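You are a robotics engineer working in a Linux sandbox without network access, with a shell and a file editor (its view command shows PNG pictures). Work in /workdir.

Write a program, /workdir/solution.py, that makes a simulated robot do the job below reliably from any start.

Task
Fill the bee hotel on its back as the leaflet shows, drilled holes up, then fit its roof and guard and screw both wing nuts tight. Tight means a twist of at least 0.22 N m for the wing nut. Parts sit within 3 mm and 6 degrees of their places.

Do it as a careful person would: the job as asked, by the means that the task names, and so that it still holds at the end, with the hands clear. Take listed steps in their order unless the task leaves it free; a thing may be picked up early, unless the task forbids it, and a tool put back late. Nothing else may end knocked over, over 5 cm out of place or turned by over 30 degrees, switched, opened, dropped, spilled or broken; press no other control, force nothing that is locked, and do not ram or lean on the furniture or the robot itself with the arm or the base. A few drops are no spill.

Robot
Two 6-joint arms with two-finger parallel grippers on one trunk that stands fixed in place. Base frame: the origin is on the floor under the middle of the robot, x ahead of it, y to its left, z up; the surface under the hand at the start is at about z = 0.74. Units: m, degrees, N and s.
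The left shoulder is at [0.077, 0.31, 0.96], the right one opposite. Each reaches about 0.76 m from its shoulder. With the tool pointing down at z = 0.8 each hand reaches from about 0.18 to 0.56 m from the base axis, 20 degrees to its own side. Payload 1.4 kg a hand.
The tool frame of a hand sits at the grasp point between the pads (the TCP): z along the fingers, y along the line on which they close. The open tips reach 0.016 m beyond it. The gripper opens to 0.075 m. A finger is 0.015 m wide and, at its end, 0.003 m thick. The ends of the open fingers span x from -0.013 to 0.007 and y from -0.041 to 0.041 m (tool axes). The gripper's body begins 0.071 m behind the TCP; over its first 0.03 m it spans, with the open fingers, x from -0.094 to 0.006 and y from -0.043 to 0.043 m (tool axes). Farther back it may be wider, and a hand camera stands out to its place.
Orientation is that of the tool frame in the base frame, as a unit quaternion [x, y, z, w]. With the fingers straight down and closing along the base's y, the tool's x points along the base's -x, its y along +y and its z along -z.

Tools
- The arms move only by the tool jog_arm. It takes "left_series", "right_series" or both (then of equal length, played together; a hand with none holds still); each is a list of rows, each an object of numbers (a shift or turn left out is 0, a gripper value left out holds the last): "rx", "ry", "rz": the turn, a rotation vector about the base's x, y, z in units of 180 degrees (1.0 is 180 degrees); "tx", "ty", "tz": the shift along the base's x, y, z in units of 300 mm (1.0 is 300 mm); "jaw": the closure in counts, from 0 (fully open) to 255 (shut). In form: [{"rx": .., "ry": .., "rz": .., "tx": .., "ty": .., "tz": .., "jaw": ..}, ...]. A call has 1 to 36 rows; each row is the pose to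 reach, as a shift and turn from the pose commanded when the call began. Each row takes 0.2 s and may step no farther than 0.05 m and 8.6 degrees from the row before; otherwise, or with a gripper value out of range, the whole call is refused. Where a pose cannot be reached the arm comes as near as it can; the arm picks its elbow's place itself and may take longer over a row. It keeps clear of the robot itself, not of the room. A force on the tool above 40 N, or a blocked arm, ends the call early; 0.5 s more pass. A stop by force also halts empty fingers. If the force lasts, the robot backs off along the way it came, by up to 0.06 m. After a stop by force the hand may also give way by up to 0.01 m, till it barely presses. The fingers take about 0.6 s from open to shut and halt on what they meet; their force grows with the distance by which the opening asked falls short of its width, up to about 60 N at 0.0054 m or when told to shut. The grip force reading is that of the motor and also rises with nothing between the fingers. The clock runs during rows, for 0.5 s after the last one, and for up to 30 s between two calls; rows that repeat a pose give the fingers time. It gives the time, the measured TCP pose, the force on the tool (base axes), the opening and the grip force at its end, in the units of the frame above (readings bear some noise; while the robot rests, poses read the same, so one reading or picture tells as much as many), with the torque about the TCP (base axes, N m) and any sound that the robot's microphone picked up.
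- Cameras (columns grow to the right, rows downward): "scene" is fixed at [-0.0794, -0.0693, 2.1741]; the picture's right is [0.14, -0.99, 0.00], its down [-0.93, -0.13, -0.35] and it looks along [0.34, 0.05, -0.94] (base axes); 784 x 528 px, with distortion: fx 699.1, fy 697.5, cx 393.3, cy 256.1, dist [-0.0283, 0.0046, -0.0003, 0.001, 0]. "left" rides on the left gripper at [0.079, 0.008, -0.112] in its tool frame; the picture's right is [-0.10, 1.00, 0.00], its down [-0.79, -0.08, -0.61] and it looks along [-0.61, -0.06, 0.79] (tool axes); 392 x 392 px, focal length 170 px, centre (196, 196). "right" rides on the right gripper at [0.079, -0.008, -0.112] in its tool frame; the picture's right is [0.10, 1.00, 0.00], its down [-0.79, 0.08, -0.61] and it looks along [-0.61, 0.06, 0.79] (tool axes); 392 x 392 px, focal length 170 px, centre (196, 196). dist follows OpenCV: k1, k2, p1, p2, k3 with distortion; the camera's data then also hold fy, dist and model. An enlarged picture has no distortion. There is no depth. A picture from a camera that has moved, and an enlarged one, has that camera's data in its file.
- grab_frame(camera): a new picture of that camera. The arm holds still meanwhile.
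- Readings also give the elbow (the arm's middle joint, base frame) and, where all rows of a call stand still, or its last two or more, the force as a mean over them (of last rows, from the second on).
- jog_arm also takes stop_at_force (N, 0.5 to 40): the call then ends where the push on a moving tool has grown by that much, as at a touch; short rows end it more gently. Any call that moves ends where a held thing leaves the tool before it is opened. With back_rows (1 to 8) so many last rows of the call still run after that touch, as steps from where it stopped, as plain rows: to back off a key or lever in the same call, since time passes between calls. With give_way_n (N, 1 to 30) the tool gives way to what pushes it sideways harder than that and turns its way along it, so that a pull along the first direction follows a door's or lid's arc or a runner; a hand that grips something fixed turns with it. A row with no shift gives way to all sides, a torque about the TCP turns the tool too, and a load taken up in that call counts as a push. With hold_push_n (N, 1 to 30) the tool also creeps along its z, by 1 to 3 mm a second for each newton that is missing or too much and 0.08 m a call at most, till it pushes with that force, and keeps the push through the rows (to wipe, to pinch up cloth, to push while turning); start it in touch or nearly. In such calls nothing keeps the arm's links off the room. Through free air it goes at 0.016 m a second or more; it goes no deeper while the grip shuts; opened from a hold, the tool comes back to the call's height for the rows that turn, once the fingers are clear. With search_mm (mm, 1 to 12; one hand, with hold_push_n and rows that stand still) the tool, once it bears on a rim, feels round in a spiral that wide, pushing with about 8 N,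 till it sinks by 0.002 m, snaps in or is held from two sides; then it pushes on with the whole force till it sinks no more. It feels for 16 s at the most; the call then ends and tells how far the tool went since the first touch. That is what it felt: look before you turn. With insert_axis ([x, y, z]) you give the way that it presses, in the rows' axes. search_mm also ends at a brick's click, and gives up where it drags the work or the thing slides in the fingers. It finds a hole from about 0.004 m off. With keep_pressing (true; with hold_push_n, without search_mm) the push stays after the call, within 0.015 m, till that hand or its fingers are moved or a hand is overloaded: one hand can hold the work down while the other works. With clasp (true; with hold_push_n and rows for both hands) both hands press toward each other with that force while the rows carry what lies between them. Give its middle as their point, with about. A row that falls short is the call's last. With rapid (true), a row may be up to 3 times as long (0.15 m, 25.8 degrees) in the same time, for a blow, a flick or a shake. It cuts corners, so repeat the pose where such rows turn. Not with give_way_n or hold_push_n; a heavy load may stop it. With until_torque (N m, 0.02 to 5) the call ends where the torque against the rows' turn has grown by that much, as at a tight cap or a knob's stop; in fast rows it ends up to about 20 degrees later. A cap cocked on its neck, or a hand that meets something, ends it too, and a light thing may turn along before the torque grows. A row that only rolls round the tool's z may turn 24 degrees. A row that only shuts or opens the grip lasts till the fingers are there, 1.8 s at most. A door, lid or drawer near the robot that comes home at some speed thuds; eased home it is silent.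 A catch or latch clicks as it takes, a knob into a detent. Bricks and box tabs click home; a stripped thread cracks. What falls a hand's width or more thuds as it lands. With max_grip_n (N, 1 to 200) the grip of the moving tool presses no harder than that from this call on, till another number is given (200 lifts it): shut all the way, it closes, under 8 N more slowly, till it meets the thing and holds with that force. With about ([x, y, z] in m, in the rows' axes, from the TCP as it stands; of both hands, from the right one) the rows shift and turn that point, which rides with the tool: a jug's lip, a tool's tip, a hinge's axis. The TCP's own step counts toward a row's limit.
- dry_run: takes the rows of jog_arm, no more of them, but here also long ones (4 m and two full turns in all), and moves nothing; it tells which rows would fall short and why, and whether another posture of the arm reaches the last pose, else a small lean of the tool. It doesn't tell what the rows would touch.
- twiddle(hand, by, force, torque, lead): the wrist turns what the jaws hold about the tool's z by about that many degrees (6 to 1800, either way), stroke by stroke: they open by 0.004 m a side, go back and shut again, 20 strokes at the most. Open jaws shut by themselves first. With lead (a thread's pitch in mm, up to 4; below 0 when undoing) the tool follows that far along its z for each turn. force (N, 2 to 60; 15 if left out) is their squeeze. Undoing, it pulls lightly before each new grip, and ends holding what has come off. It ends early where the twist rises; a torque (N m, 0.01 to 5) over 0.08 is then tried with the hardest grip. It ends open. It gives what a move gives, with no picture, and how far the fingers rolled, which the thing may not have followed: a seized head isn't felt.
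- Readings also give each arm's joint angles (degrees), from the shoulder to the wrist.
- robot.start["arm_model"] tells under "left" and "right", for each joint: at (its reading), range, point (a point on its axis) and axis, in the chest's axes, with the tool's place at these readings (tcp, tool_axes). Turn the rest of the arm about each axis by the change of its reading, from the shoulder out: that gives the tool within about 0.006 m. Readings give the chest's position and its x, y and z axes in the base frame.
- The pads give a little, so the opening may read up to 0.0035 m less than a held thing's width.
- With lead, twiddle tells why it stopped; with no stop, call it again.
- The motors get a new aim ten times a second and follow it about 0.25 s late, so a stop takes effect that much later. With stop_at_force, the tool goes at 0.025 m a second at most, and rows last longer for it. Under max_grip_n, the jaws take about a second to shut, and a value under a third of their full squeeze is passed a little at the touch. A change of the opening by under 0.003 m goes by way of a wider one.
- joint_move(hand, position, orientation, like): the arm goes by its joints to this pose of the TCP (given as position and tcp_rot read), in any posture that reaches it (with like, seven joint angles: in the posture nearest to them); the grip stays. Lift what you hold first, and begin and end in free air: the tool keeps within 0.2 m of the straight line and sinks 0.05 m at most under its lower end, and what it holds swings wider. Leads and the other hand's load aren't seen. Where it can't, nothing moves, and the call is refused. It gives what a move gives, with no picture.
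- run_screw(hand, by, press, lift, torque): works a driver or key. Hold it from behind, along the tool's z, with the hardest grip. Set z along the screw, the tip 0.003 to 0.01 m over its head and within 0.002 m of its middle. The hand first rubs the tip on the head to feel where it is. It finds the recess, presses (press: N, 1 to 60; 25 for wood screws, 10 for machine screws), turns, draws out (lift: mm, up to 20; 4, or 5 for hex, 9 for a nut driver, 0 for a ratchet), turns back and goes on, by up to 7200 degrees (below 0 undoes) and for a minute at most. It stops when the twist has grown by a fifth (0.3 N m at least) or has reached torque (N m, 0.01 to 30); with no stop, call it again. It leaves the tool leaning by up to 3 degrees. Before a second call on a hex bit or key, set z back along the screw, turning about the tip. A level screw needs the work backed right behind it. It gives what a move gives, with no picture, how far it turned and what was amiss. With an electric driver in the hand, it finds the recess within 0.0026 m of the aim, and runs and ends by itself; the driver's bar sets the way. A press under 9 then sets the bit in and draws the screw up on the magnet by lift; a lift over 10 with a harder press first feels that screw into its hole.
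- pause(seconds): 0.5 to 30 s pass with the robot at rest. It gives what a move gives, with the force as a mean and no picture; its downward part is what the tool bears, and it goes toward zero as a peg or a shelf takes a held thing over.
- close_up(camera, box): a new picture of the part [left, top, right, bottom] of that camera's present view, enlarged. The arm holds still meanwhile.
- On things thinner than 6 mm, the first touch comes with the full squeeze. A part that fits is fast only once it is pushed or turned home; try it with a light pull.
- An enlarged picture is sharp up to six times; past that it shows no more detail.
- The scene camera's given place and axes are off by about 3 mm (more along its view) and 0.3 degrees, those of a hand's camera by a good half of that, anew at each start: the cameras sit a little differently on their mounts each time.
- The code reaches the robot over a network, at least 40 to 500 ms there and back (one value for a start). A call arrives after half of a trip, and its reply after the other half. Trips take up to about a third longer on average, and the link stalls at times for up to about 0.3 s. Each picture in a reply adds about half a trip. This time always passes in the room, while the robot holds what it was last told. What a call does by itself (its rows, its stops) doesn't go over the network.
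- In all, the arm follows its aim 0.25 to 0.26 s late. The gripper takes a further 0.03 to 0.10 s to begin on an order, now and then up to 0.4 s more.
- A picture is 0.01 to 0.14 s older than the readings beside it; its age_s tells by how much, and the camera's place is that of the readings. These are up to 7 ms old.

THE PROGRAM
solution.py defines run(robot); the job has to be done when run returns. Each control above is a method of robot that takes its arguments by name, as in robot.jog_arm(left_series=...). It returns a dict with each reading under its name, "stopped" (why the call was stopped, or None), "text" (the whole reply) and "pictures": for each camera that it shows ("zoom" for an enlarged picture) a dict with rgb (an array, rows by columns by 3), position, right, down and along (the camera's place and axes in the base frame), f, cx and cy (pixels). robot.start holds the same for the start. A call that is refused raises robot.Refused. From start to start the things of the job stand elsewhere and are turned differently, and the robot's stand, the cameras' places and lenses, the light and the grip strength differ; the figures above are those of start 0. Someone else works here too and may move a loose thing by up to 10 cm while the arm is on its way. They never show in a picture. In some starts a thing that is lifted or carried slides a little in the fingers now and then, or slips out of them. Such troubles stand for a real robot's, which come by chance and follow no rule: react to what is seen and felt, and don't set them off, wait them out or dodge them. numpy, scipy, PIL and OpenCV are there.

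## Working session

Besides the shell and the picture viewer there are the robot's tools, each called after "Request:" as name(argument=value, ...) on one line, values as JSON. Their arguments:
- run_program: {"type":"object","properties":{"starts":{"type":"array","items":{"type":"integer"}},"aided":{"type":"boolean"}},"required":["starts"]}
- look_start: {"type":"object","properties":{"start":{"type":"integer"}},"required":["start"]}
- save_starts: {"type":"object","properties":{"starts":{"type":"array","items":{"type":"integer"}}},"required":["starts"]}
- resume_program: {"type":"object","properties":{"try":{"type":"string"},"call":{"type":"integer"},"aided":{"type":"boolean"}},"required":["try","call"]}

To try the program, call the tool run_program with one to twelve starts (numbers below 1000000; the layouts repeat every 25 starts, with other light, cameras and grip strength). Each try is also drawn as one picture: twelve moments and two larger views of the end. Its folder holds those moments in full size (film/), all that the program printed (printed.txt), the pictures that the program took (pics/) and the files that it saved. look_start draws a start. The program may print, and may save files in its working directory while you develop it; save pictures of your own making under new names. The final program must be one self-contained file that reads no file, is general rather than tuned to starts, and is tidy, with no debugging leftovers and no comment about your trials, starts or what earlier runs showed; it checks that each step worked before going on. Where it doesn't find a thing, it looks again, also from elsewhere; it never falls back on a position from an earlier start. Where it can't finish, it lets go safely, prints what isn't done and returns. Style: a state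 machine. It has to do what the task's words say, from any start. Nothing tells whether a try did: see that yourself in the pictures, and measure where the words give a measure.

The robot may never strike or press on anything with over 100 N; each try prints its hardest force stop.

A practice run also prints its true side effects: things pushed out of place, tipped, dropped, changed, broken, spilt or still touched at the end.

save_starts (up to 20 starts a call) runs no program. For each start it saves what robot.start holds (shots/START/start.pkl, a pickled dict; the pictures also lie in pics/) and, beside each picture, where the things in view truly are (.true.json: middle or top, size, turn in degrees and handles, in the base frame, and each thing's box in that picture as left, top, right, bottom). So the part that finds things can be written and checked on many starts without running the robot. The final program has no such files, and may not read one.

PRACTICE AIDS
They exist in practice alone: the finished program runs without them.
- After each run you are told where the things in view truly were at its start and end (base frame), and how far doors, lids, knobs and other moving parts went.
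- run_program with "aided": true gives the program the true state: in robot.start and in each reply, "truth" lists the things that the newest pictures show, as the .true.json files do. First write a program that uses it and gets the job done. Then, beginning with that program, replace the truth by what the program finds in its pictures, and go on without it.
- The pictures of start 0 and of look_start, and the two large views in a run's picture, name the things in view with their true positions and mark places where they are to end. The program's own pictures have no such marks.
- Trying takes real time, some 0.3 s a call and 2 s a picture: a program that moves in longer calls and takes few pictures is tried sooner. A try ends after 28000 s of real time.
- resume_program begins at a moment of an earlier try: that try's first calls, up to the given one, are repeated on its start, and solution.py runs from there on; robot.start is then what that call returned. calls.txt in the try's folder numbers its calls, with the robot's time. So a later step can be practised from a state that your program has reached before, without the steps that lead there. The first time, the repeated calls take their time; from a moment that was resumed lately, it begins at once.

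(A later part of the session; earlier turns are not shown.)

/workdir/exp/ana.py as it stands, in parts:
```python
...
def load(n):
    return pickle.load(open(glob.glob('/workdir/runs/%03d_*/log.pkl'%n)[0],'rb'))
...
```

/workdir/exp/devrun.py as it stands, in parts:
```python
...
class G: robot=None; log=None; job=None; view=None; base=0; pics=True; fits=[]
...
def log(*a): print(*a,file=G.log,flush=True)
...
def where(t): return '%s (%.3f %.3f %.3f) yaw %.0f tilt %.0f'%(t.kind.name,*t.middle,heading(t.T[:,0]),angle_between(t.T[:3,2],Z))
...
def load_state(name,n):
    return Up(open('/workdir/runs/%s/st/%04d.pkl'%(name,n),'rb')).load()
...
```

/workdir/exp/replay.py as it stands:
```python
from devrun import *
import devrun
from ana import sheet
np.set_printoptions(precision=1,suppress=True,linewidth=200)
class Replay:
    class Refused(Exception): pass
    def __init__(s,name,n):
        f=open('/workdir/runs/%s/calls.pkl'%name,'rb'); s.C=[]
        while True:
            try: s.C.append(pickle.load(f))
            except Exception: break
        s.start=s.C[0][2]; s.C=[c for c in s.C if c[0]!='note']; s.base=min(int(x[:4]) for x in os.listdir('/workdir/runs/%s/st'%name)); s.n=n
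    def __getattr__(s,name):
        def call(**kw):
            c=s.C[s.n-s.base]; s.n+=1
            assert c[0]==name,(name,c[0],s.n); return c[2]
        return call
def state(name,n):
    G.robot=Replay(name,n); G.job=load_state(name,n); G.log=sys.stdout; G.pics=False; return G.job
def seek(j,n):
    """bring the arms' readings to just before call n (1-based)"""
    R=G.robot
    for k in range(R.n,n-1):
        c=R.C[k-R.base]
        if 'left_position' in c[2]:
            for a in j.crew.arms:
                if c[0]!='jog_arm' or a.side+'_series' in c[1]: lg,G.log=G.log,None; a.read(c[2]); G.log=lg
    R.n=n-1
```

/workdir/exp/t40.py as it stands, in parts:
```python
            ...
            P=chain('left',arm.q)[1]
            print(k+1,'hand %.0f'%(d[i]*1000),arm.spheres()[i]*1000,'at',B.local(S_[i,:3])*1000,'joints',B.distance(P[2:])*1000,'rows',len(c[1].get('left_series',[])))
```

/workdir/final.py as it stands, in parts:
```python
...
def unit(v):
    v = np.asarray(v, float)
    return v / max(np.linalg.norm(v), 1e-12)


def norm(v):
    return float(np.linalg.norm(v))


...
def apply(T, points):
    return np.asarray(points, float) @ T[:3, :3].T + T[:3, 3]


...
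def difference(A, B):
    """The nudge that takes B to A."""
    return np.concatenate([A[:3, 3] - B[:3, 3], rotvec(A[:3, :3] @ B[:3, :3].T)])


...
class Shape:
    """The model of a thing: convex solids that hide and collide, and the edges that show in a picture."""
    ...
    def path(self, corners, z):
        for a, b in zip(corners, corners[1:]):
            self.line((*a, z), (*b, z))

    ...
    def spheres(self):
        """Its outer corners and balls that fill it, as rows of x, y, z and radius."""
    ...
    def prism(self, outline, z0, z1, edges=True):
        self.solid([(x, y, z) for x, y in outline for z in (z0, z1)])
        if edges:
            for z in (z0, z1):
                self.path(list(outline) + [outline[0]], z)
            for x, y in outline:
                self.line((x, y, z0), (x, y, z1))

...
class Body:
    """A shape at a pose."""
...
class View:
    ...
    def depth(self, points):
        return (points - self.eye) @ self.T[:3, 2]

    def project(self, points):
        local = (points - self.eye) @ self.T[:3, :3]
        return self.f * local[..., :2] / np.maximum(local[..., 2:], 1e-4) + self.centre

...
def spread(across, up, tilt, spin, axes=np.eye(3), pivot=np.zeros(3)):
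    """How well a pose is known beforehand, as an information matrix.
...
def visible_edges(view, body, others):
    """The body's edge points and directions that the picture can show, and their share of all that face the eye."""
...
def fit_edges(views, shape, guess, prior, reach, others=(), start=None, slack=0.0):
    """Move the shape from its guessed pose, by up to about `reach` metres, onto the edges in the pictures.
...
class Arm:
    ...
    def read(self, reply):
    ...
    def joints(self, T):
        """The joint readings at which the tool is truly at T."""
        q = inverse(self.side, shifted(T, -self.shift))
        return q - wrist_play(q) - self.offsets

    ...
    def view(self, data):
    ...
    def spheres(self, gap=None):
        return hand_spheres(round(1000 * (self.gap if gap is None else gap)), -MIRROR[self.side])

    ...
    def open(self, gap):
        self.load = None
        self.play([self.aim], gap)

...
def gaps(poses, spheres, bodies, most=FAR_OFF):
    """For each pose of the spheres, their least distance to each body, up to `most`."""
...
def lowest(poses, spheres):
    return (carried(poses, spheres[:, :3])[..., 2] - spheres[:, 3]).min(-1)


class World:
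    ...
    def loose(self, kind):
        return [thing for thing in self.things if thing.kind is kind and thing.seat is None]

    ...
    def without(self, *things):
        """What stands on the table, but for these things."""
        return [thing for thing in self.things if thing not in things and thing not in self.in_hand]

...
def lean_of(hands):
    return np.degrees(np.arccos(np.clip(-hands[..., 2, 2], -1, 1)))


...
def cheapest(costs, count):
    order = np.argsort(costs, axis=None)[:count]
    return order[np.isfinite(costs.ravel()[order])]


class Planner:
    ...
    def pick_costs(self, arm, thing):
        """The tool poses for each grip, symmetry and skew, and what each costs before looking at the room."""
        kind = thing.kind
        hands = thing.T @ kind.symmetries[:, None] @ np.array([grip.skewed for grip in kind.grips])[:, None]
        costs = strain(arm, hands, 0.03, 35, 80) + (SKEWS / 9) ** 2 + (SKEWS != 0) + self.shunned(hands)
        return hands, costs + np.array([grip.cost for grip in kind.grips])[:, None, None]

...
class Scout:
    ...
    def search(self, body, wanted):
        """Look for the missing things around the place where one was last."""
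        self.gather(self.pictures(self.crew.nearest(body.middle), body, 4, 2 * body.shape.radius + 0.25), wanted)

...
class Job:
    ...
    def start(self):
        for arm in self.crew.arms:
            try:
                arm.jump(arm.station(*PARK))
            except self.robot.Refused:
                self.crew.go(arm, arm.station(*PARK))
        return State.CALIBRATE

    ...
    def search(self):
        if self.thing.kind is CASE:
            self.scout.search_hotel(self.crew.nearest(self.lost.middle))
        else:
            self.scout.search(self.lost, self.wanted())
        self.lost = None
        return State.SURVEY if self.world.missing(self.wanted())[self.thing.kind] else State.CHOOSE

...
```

View /workdir/v/a.png

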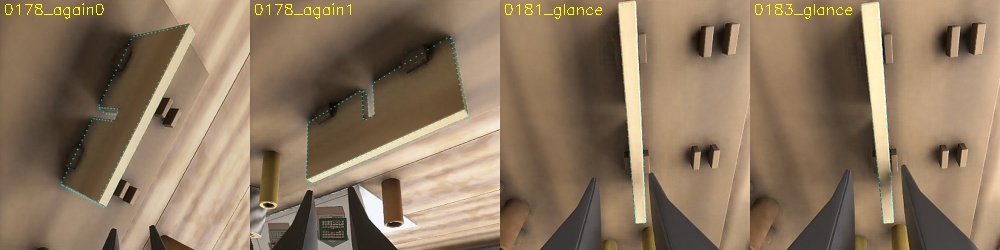

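```bash
cd /workdir; cat > exp/t44.py <<'E'
import sys; sys.path[:0]=['/workdir/exp']
from replay import *
import re
rows=[]
for run in sorted(x for x in os.listdir('runs') if x.startswith('028')):
    R=Replay(run,0); ns=sorted(int(x[:4]) for x in os.listdir('runs/%s/st'%run)); G.robot=R; j=load_state(run,[n for n in ns if n>110][0])
    for l in open('runs/%s/log.txt'%run):
        m=re.match(r'\s+glance (\d+) q(\S+) \[(.*)\]',l)
        if m:
            n=int(m[1]); d=np.array(m[3].split(),float); c=R.C[n-1]; side=c[1]['camera']; arm=next(a for a in j.crew.arms if a.side==side)
            q=np.array(R.C[n-2][2][side+'_joint angles'])[[0,1,3,4,5,6]]
            if float(m[2])>.6: rows.append((norm(d[:2]),run,n,side,d[:3],q,arm.offsets,float(m[2])))
rows.sort(key=lambda r:-r[0]); print(len(rows),np.percentile([r[0] for r in rows],[50,90,97]))
for r in rows[:12]: print(r[1],r[2],r[3],r[4],'q',r[5],'off',r[6],r[7])
E
python exp/t44.py; python - <<'E'
import pickle
d=pickle.load(open('/workdir/shots/4/start.pkl','rb'))
print([ (j['range']) for j in d['arm_model']['left']['joints']] if 'joints' in d['arm_model']['left'] else d['arm_model']['left'])
E
```

```text
162 [1.3 2.7 3.4]
028_start4 181 left [ 6.7 -0.1 -0. ] q [ -2.7  65.5  38.1  82.2  90.6 -90.5] off [-0.5  0.  -0.  -5.2 -0.  -2.5] 0.98
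028_start4 183 left [4.6 1.2 0.5] q [ -2.8  70.   30.9  84.7  90.9 -90.7] off [-0.5  0.  -0.  -5.2 -0.  -2.5] 0.92
028_start4 129 left [-0.6 -4.7  2. ] q [43.9 56.2 50.  79.3 89.8 16.3] off [-0.5  0.  -0.  -5.2 -0.  -2.5] 0.91
028_start56 680 right [2.2 3.  0.5] q [-4.3 38.5 94.7 51.3 86.3 74.3] off [-0.2  0.2 -0.3 -2.8  0.4 -0.8] 0.84
028_start7 636 right [-0.5  3.4 -0.6] q [15.2 43.3 85.  51.3 99.6 20.7] off [-0.8  0.3  0.1  2.9 -1.  -2. ] 0.9
028_start10 235 right [-2.3  2.5  0.6] q [ 56.5  44.5  77.5  59.2  84.5 -77. ] off [-0.3 -0.1  0.4 -2.4  0.6 -1.7] 0.75
028_start7 491 right [ 2.6  1.7 -1.4] q [-29.5  30.5  99.9  47.6  92.4   1.5] off [-0.8  0.3  0.1  2.9 -1.  -2. ] 0.83
028_start30 181 left [ 2.5 -1.7 -0.9] q [-4.8 53.7 59.4 64.5 91.6 85. ] off [-0.7  0.4 -0.   2.6 -1.4 -0.3] 0.86
028_start52 148 right [-1.4  2.6  2.4] q [ 45.6  55.6  48.   68.3  85.3 -26.4] off [-0.6  0.4  0.3 -1.7 -0.3 -4.5] 0.91
028_start56 384 right [-0.5  2.9 -0.8] q [15.7 62.3 46.2 49.1 89.8  1. ] off [-0.2  0.2 -0.3 -2.8  0.4 -0.8] 0.83
028_start10 620 right [-0.9 -2.8  2.1] q [-9.  54.2 55.4 51.8 87.  82.9] off [-0.3 -0.1  0.4 -2.4  0.6 -1.7] 0.81
028_start78 148 right [-1.8  2.3  1.4] q [ 46.7  53.6  51.8  70.   89.  -45.2] off [-0.   0.3  0.1  3.4  1.1  1.9] 0.89
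{'at': [5.67, -0.35, 0.0, 104.85, 76.74, 90.41, 5.71], 'range': [[-148.0, 173.0], [-88.0, 118.0], [0.0, 0.0], [2.0, 175.0], [-88.0, 88.0], [2.0, 178.0], [-118.0, 118.0]], 'point': [[0.06, 0.3, -0.0409], [0.0799, 0.298, 0.0], [0.0799, 0.298, 0.0], [0.0783, 0.2982, 0.264], [0.3293, 0.2733, 0.2608], [0.367, 0.2695, 0.1859], [0.327, 0.2738, 0.1515]], 'axis': [[0.0, 0.0, -1.0], [0.0987, 0.9951, 0.0], [0.0, 0.0, 0.0], [0.0987, 0.9951, 0.0], [0.0987, 0.9951, 0.0], [0.9949, -0.0987, -0.0215], [0.0207, -0.0093, 0.9997]], 'slides': [False, False, False, False, False, False, False], 'tcp': [0.2803, 0.275, 0.0214], 'tool_axes': [[-0.9998, -0.0008, 0.0207], [-0.0006, 1.0, 0.0093], [-0.0207, 0.0093, -0.9997]]}
```

```bash
cd /workdir; cat >> exp/t44.py <<'E'
print()
for r in sorted(rows,key=lambda r:r[5][2])[:14]:
    a=math.radians(r[5][0]*MIRROR[r[3]]); print(r[1],r[2],r[3],'radial %.1f'%(r[4][0]*math.cos(a)+r[4][1]*math.sin(a)),'q',r[5],'off4 %.1f'%r[6][3])
print()
for r in sorted(rows,key=lambda r:-r[5][3])[:10]:
    a=math.radians(r[5][0]*MIRROR[r[3]]); print(r[1],r[2],r[3],'radial %.1f'%(r[4][0]*math.cos(a)+r[4][1]*math.sin(a)),'q',r[5],'off4 %.1f'%r[6][3])
E
python exp/t44.py | tail -26; sed -n 179,183p runs/028_start4/calls.txt; python - <<'E'
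import sys; sys.path[:0]=['/workdir/exp']
from replay import *
R=Replay('028_start4',0)
for n in (179,180,182):
    c=R.C[n-1]; print(n,len(c[1].get('left_series',[])),c[2]['text'][:420].replace('\n',' | '))
E
```

```text
028_start4 183 left radial 4.7 q [ -2.8  70.   30.9  84.7  90.9 -90.7] off4 -5.2
028_start30 351 left radial 1.7 q [ -26.8   72.6   32.3   78.6   63.8 -105.4] off4 2.6
028_start56 597 left radial 0.5 q [ 2.5 77.8 34.   8.6 91.9  3. ] off4 -1.2
028_start52 168 left radial -0.4 q [ -3.7  65.9  36.1  71.1  87.8 -91.6] off4 -0.1
028_start26 457 left radial -1.9 q [-16.1  69.8  37.   50.2  77.8 115.4] off4 1.1
028_start4 181 left radial 6.7 q [ -2.7  65.5  38.1  82.2  90.6 -90.5] off4 -5.2
028_start7 546 left radial -0.6 q [-7.4 65.  41.7 42.7 96.9 12. ] off4 0.6
028_start4 358 left radial 2.5 q [-29.4  64.3  41.9  63.9  90.6   1.6] off4 -5.2
028_start59 351 right radial 0.9 q [30.9 65.  42.3 39.7 91.2 -1.4] off4 2.5
028_start30 320 right radial 1.2 q [29.1 63.7 42.9 48.3 92.4 -3. ] off4 -0.8
028_start59 268 right radial 1.0 q [15.  63.3 43.5 45.3 90.7 -2.1] off4 2.5
028_start52 614 left radial 1.5 q [ 10.4  61.7  43.6  74.8  83.8 -93.9] off4 -0.1
028_start7 298 left radial -1.4 q [  18.5   63.5   43.8   70.3  100.6 -100.1] off4 0.6
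028_start30 292 left radial 0.8 q [18.2 63.2 43.9 44.8 92.7  2.1] off4 2.6

028_start4 183 left radial 4.7 q [ -2.8  70.   30.9  84.7  90.9 -90.7] off4 -5.2
028_start4 181 left radial 6.7 q [ -2.7  65.5  38.1  82.2  90.6 -90.5] off4 -5.2
028_start33 165 left radial -0.3 q [ 39.9  54.9  53.1  79.9  98.  -50.4] off4 -1.8
028_start4 131 left radial -0.1 q [44.  56.1 49.  79.7 89.4 16.6] off4 -5.2
028_start4 129 left radial 2.8 q [43.9 56.2 50.  79.3 89.8 16.3] off4 -5.2
028_start30 351 left radial 1.7 q [ -26.8   72.6   32.3   78.6   63.8 -105.4] off4 2.6
028_start56 166 right radial 0.4 q [ 40.2  51.   60.4  78.   97.3 -48.7] off4 -2.8
028_start7 327 left radial -0.7 q [-33.8  68.4  53.3  75.2  65.6  55.6] off4 0.6
028_start52 614 left radial 1.5 q [ 10.4  61.7  43.6  74.8  83.8 -93.9] off4 -0.1
028_start59 185 left radial -0.1 q [-9.9 61.2 47.  74.5 80.4 78.5] off4 -1.4
179 319.4 s jog_arm
180 322.7 s jog_arm
181 322.9 s close_up
182 326.2 s jog_arm
183 326.4 s close_up
179 10 clock: 319.4 | left_position: [0.5513, 0.3665, 0.8431] | left_tcp_rot: [0.69, 0.723, -0.025, -0.029] | left_ft_force: [2.3, 0.1, 0.9] | left_wrist_torque: [-0.05, 0.04, 0.01] | left_finger_gap: 0.0301 | left_grasp_force: 0.1 | left_joint angles: [-2.5, 65.3, 0.0, 35.6, 83.3, 90.4, -89.8] | left_elbow: [0.3199, 0.3125, 1.0715] | right_position: [0.2156, -0.5614, 1.01] | right_tcp_rot: [0.503, 0.864, 0.003, 0.021] | right_ft_force: [0.1, 0.
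180 13 clock: 322.7 | left_position: [0.5459, 0.3693, 0.8317] | left_tcp_rot: [0.692, 0.72, -0.033, -0.039] | left_ft_force: [-1.6, 0.4, 0.4] | left_mean force: [0.11, 0.07, -0.63] | left_wrist_torque: [-0.01, -0.01, 0.0] | left_finger_gap: 0.0301 | left_grasp_force: 0.1 | left_joint angles: [-2.7, 65.5, 0.0, 38.1, 82.2, 90.6, -90.5] | left_elbow: [0.3203, 0.311, 1.0663] | right_position: [0.2156, -0.5614, 1.01] | right_tcp_rot: [0.503, 0.864, 0
182 13 clock: 326.2 | left_position: [0.5547, 0.3707, 0.8247] | left_tcp_rot: [0.694, 0.719, -0.03, -0.038] | left_ft_force: [-0.3, -0.1, 0.5] | left_mean force: [0.74, 0.07, -0.22] | left_wrist_torque: [0.04, -0.01, 0.04] | left_finger_gap: 0.0301 | left_grasp_force: 0.1 | left_joint angles: [-2.8, 70.0, 0.0, 30.9, 84.7, 90.9, -90.7] | left_elbow: [0.3311, 0.3126, 1.0495] | right_position: [0.2158, -0.5613, 1.01] | right_tcp_rot: [0.503, 0.864,
```

```bash
cd /workdir; cat > exp/t45.py <<'E'
import sys; sys.path[:0]=['/workdir/exp']
from replay import *
j=state('028_start7',763); t=j.world.loose(NUT)[0]; arm=j.crew.arms[1]; print([where(x) for x in j.world.things if x.seat is None])
hands,picks=j.planner.pick_costs(arm,t); O=j.world.without()
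for k in np.flatnonzero(np.isfinite(picks).any((1,2))):
    g=NUT.grips[k]; ch=cheapest(picks[k],60); H_=hands[k].reshape(-1,4,4)[ch]; sp=arm.spheres(g.width+.011)
    room=np.column_stack([gaps(H_,sp,O),lowest(H_,sp)-TABLE]); i=np.argmax(room.min(1)); names=[o.kind.name for o in O]+['table']
    if k%2==0: print(k,'w%.0f'%(g.width*1e3),'lean %.0f'%lean_of(H_[i]),np.round(arm.joints(H_[i])),[(names[a],round(room[i,a]*1e3,1)) for a in np.argsort(room[i])[:3]])
j=state('028_start4',694); print(j.world.one(CASE).T[2], lowest((j.world.one(CASE).T@ROOF_PLACE.T)[None],ROOF.shape.spheres))
E
python exp/t45.py
```

```text
['trunk (-0.073 0.000 0.812) yaw 0 tilt 0', 'case (0.367 -0.018 0.789) yaw -91 tilt 0', 'tray (0.421 0.241 0.749) yaw 0 tilt 0', 'leaflet (0.725 -0.049 0.870) yaw 3 tilt 0', 'parts board (0.422 -0.357 0.747) yaw 1 tilt 1', 'wing nut (0.237 -0.394 0.747) yaw -91 tilt 107']
4 w14 lean 80 [-85.  65. 129.  38.  19. -50.] [('trunk', np.float64(-90.0)), ('table', np.float64(-34.7)), ('wing nut', np.float64(0.4))]
6 w14 lean 79 [-93.  61. 155. -25.  12. -13.] [('trunk', np.float64(-68.0)), ('table', np.float64(-28.5)), ('wing nut', np.float64(0.7))]
14 w35 lean 51 [-66.  14. 169. -11.  41. -93.] [('trunk', np.float64(-49.0)), ('table', np.float64(-2.3)), ('wing nut', np.float64(4.7))]
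16 w35 lean 41 [-54.   4. 172. -15.  53. -77.] [('trunk', np.float64(-28.1)), ('table', np.float64(-2.2)), ('wing nut', np.float64(4.6))]
18 w35 lean 31 [-42.  -1. 171. -12.  66. -65.] [('trunk', np.float64(-19.3)), ('table', np.float64(-1.9)), ('wing nut', np.float64(4.4))]
20 w35 lean 22 [-31.  -1. 167.  -7.  78. -56.] [('trunk', np.float64(-18.5)), ('table', np.float64(-1.6)), ('wing nut', np.float64(4.5))]
22 w35 lean 13 [-22.   4. 161.  -1.  88. -48.] [('trunk', np.float64(-19.1)), ('table', np.float64(-1.1)), ('wing nut', np.float64(4.5))]
24 w35 lean 8 [-15.  10. 154.   6.  97. -40.] [('trunk', np.float64(-23.4)), ('table', np.float64(-0.5)), ('wing nut', np.float64(4.4))]
26 w35 lean 13 [-10.  19. 146.  15. 103. -34.] [('trunk', np.float64(-1.8)), ('table', np.float64(-1.3)), ('wing nut', np.float64(4.7))]
28 w35 lean 51 [-86.  44. 154.  -2.  43.  56.] [('trunk', np.float64(-45.2)), ('table', np.float64(-22.8)), ('wing nut', np.float64(4.5))]
30 w35 lean 41 [-81.  33. 162. -10.  51.  68.] [('trunk', np.float64(-46.9)), ('table', np.float64(-3.1)), ('wing nut', np.float64(4.5))]
32 w35 lean 31 [-73.  22. 167. -14.  60.  80.] [('trunk', np.float64(-47.4)), ('table', np.float64(-2.6)), ('wing nut', np.float64(4.6))]
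34 w35 lean 22 [-63.  11. 170. -13.  71.  92.] [('trunk', np.float64(-53.3)), ('table', np.float64(-2.0)), ('wing nut', np.float64(4.8))]
36 w35 lean 12 [-51.   3. 171.  -6.  83. 111.] [('trunk', np.float64(-44.4)), ('table', np.float64(-0.6)), ('wing nut', np.float64(5.0))]
38 w35 lean 8 [-39.   0. 167.   2.  94. 115.] [('trunk', np.float64(-32.7)), ('table', np.float64(-0.5)), ('wing nut', np.float64(4.6))]
[ 0.  -0.   1.   0.7] [0.7]
```

```bash
cd /workdir; grep -H "left the fingers\|thud" runs/02[678]_*/log.txt | cut -c1-150; echo; grep -H "SLID" runs/02[78]_*/log.txt | sed 's/hotel \([0-9]*\).*load/\1/; s/foot.*//' | tr -s ' ' | cut -c6-120; echo; grep -c "^PICK" runs/02[78]_*/log.txt | cut -d: -f2 | paste -sd+ | bc; python - <<'E'
import sys; sys.path[:0]=['/workdir/exp']
from replay import *
j=state('028_start4',694); print('%.4f'%lowest((j.world.one(CASE).T@ROOF_PLACE.T)[None],ROOF.shape.spheres)[0])
E
```

```text
runs/027_start56/log.txt:  SETBACK 212 Slip the birch log left the fingers
runs/028_start10/log.txt:  SETBACK 628 Slip the roof left the fingers
runs/028_start4/log.txt:      ! 226 heard: thud
runs/028_start4/log.txt:  SETBACK 227 Slip the bamboo cane left the fingers

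027_start36/log.txt: 339 q0.78 [ 0.1 0.9 -2.2 1.1 0. -0.4] SLID 
027_start56/log.txt: 251 q0.84 [ 1.5 -0.3 -2.3 0.2 -0.6 0. ] SLID 
027_start56/log.txt: 266 q0.80 [-1.2 0.9 2.7 -0. 1.2 0. ] SLID 
027_start59/log.txt: 147 q0.84 [ 1.9 -0.2 -1.9 0. 0.8 -0. ] SLID 
027_start59/log.txt: 223 q0.85 [-9.8 0.5 7. -0.5 -6.7 0.3] SLID 
027_start78/log.txt: 250 q0.80 [-0.2 -1.4 1.1 0.1 1.3 -0. ] SLID 
028_start0/log.txt: 179 q0.65 [-5.8 -1.7 0.5 1.9 -7. -0.2] SLID 
028_start10/log.txt: 243 q0.91 [ 0.7 0.6 -1.4 -0.1 1.2 0. ] SLID 
028_start10/log.txt: 599 q0.77 [ 0.4 0.1 -1.1 -0.3 -1.7 0. ] SLID 
028_start26/log.txt: 463 q0.66 [-7.7 -1.8 -1.2 0.1 -8.4 -0. ] SLID 
028_start4/log.txt: 340 q0.84 [-0.1 -2.2 -2.7 0.3 -1. -0.1] SLID 
028_start4/log.txt: 462 q0.83 [ 0. -1.8 4.1 -0.1 0.4 0. ] SLID 
028_start4/log.txt: 628 q0.93 [-1. -1.6 3. -0. -0.7 -0.3] SLID 
028_start4/log.txt: 656 q0.83 [ 0.2 -1.8 -2. 0.3 -0.7 0.1] SLID 
028_start52/log.txt: 290 q0.87 [-2.2 -1.5 -2.8 0.1 0. -0. ] SLID 
028_start52/log.txt: 538 q0.56 [-5.5 0.4 12.2 -0.4 -6.1 0.2] SLID 
028_start52/log.txt: 571 q0.51 [10.6 -0.2 4.8 -0.4 6.2 0.7] SLID 
028_start52/log.txt: 597 q0.88 [-1.6 -1.1 -1.4 -0. -1.4 0.1] SLID 
028_start52/log.txt: 689 q0.82 [12.1 2.2 -7.7 -0.5 9. -0.1] SLID 
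028_start56/log.txt: load q0.78 [ 1.1 -0.1 -2.5 0. 0.1 0. ] SLID 
028_start56/log.txt: 193 q0.88 [ 4.9 -0.6 11.6 -0.2 5.3 0.2] SLID 
028_start59/log.txt: 356 q0.89 [-1.5 0. -1.9 0.1 0.3 -0. ] SLID 
028_start59/log.txt: 508 q0.91 [ 1.5 -0.6 -2.3 0.2 0.4 -0.3] SLID 
028_start59/log.txt: 545 q0.86 [ 0.2 -0.2 -0.7 0.2 -1.1 0. ] SLID 
028_start59/log.txt: 617 q0.89 [ 2.6 1. 5.8 -0.9 3.7 0.2] SLID 
028_start59/log.txt: 678 q0.64 [-2.6 -0. -1.3 0.1 -0.4 -0.3] SLID 
028_start59/log.txt: 790 q0.63 [ 1.7 -0.1 0.1 -0. 6. -0.2] SLID 
028_start7/log.txt: 303 q0.83 [ 0.1 -1.1 -4.6 0.4 0.2 0.1] SLID 
028_start7/log.txt: 454 q0.69 [-0.4 -0.5 3. -0.5 0.2 -0.2] SLID 
028_start7/log.txt: 464 q0.72 [-2. 2.3 1. -0.4 -0. -0.3] SLID 
028_start7/log.txt: 526 q0.85 [-0.1 -1. 1.1 -0.3 0.5 -0. ] SLID 

0.7399bash: bc: command not found
```

```bash
cd /workdir; cat > exp/t46.py <<'E'
import sys; sys.path[:0]=['/workdir/exp']
from replay import *
import re,things as TH
def roof(top,g1,g0,t0):
    s = Shape(0.004)
    s.prism([(-ROOF_FOOT, 0), (ROOF_FOOT, 0), (0, ROOF_APEX)], g0, g1)
    s.prism([(-0.0103, 0), (-0.0157, -0.009), (0.0157, -0.009), (0.0103, 0)], t0, g1)
    out = unit([ROOF_APEX, ROOF_FOOT]); end = vec(0.0983, ROOF_APEX * (1 - 0.0983 / ROOF_FOOT))
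    for a in (-1, 1): s.prism([(0, ROOF_APEX), end * (a, 1), (end + out * ROOF_BOARD) * (a, 1),(0, ROOF_APEX + ROOF_BOARD / out[1])], 0, top)
    return s
D=[]
for s in (52,56,7,59,10):
    run='028_start%d'%s; L=open('runs/%s/log.txt'%run).read(); m=re.search(r'INSPECT (\d+) [^\n]*\n\s+again (\d+)[^\n]*\n\s+plan . roof',L); a,b=int(m[1]),int(m[2])
    j=state(run,b); T=j.world.loose(ROOF)[0].T; R=G.robot; G.log=None; views=[]
    for c in R.C[a:b]:
        if c[0]=='close_up': views.append(next(x for x in j.crew.arms if x.side==c[1]['camera']).view(c[2]['pictures']['zoom']))
    D.append((views,T))
ims=[]
for views,T in D:
    v=min(views,key=lambda v:unit(v.eye-T[:3,3])@T[:3,1]); print(np.round(T[:3,:3].T@unit(v.eye-T[:3,3]),2))
    p=apply(T,[0,0,.035]); u=v.project(p); k=330/(v.f*.11/v.depth(p)); M=np.array([[k,0,165-k*u[0]],[0,k,165-k*u[1]]]); im=cv2.warpAffine(v.rgb,M,(330,330),flags=cv2.INTER_CUBIC)
    im=(255*(im/255.)**.6).astype(np.uint8)
    for q in v.project(apply(T,visible_edges(v,Body(ROOF.shape,T),[])[0])): cv2.circle(im,(int((k*q[0]+M[0,2])*16),int((k*q[1]+M[1,2])*16)),14,(0,255,255),-1,cv2.LINE_AA,4)
    ims.append(im[...,::-1])
ims.append(0*ims[0]); cv2.imwrite('v/a.png',np.vstack([np.hstack(ims[:3]),np.hstack(ims[3:])]))
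def score(*p):
    sh=roof(*p); return np.mean([fit_edges(v,sh,T,spread(.003,.003,1,1),.003,slack=.001).quality for v,T in D])
base=[.0865,.06,0,0]
for i,vals in enumerate(((.081,.083,.084,.085,.0865,.088),(.057,.0585,.06,.0615,.063),(0,.003,.0055,.008),(0,.003,.0055,.008,.01))):
    r=[]
    for x in vals: p=list(base); p[i]=x; r.append(score(*p))
    print(i,vals,np.round(np.array(r)*100,1)); base[i]=vals[int(np.argmax(r))]
E
python exp/t46.py
```

```text
[ 0.3 -0.1  0.9]
[ 0.  -0.4  0.9]
[ 0.5 -0.2  0.9]
[ 0.1 -0.4  0.9]
[-0.  -0.4  0.9]
0 (0.081, 0.083, 0.084, 0.085, 0.0865, 0.088) [63.4 63.7 73.5 78.6 86.5 82.3]
1 (0.057, 0.0585, 0.06, 0.0615, 0.063) [70.9 82.1 86.5 80.7 73.9]
2 (0, 0.003, 0.0055, 0.008) [86.5 83.7 84.  84.8]
3 (0, 0.003, 0.0055, 0.008, 0.01) [86.5 87.1 88.  87.5 87.1]
```

View /workdir/v/a.png

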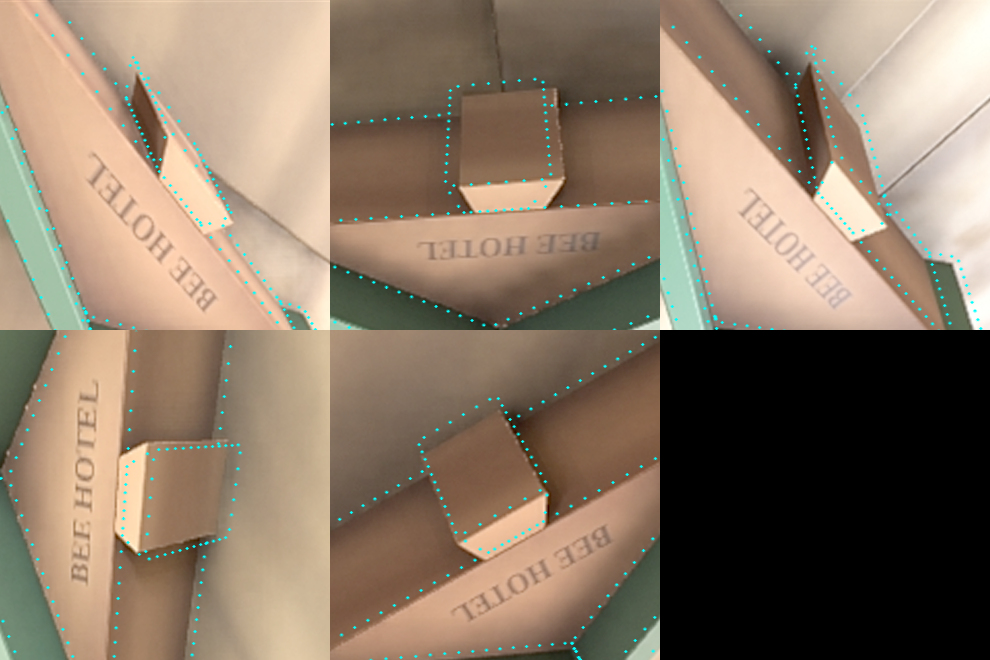

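```bash
cd /workdir; python - <<'E'
s=open('exp/t46.py').read()
s=s[:s.index('ims=[]')]
s=s.replace("def roof(top,g1,g0,t0):","def roof(top,g1,g0,t0,dx=0,w=0,dep=.009):").replace("[(-0.0103, 0), (-0.0157, -0.009), (0.0157, -0.009), (0.0103, 0)]","[(dx-0.0103-w, 0), (dx-0.0157-w, -dep), (dx+0.0157+w, -dep), (dx+0.0103+w, 0)]")
s+='''
ims=[]
for views,T in D:
    v=min(views,key=lambda v:unit(v.eye-T[:3,3])@T[:3,1]); r=[]
    for dx in np.arange(-6,6.1,1.5)/1000:
        f=fit_edges([v],roof(.0865,.06,0,.0055,dx),T,spread(.004,.003,1,1),.005); f=fit_edges([v],f.shape,T,spread(.004,.003,1,1),.002,start=f.T); r.append(f)
    print(np.round([f.quality*100 for f in r]),mm(difference(r[4].T,T))); f=r[4]
    p=apply(T,[0,0.01,.045]); u=v.project(p); k=330/(v.f*.11/v.depth(p)); M=np.array([[k,0,165-k*u[0]],[0,k,165-k*u[1]]]); im=cv2.warpAffine(v.rgb,M,(330,330),flags=cv2.INTER_CUBIC)
    im=(255*(im/255.)**.6).astype(np.uint8)
    for q in v.project(apply(f.T,visible_edges(v,f,[])[0])): cv2.circle(im,(int((k*q[0]+M[0,2])*16),int((k*q[1]+M[1,2])*16)),14,(0,255,255),-1,cv2.LINE_AA,4)
    ims.append(im[...,::-1])
ims.append(0*ims[0]); cv2.imwrite('v/a.png',np.vstack([np.hstack(ims[:3]),np.hstack(ims[3:])]))
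'''
open('exp/t47.py','w').write(s)
E
python exp/t47.py
```

```text
[79. 81. 83. 86. 88. 86. 83. 81. 80.] [ 0.7 -1.4  0.6  0.2  0.2 -0.1]
[77. 78. 78. 78. 85. 79. 77. 77. 76.] [ 1.6  3.9  0.  -0.2 -0.1  0.2]
[82. 81. 83. 89. 90. 85. 81. 81. 81.] [-0.2 -1.6  1.5  0.   0.2 -0.2]
[83. 84. 83. 86. 91. 85. 83. 83. 82.] [ 0.5 -2.6  1.3 -0.  -0.1 -0.4]
[82. 85. 83. 85. 89. 85. 84. 83. 82.] [ 0.3 -1.5  1.8  0.  -0.2  0.1]
```

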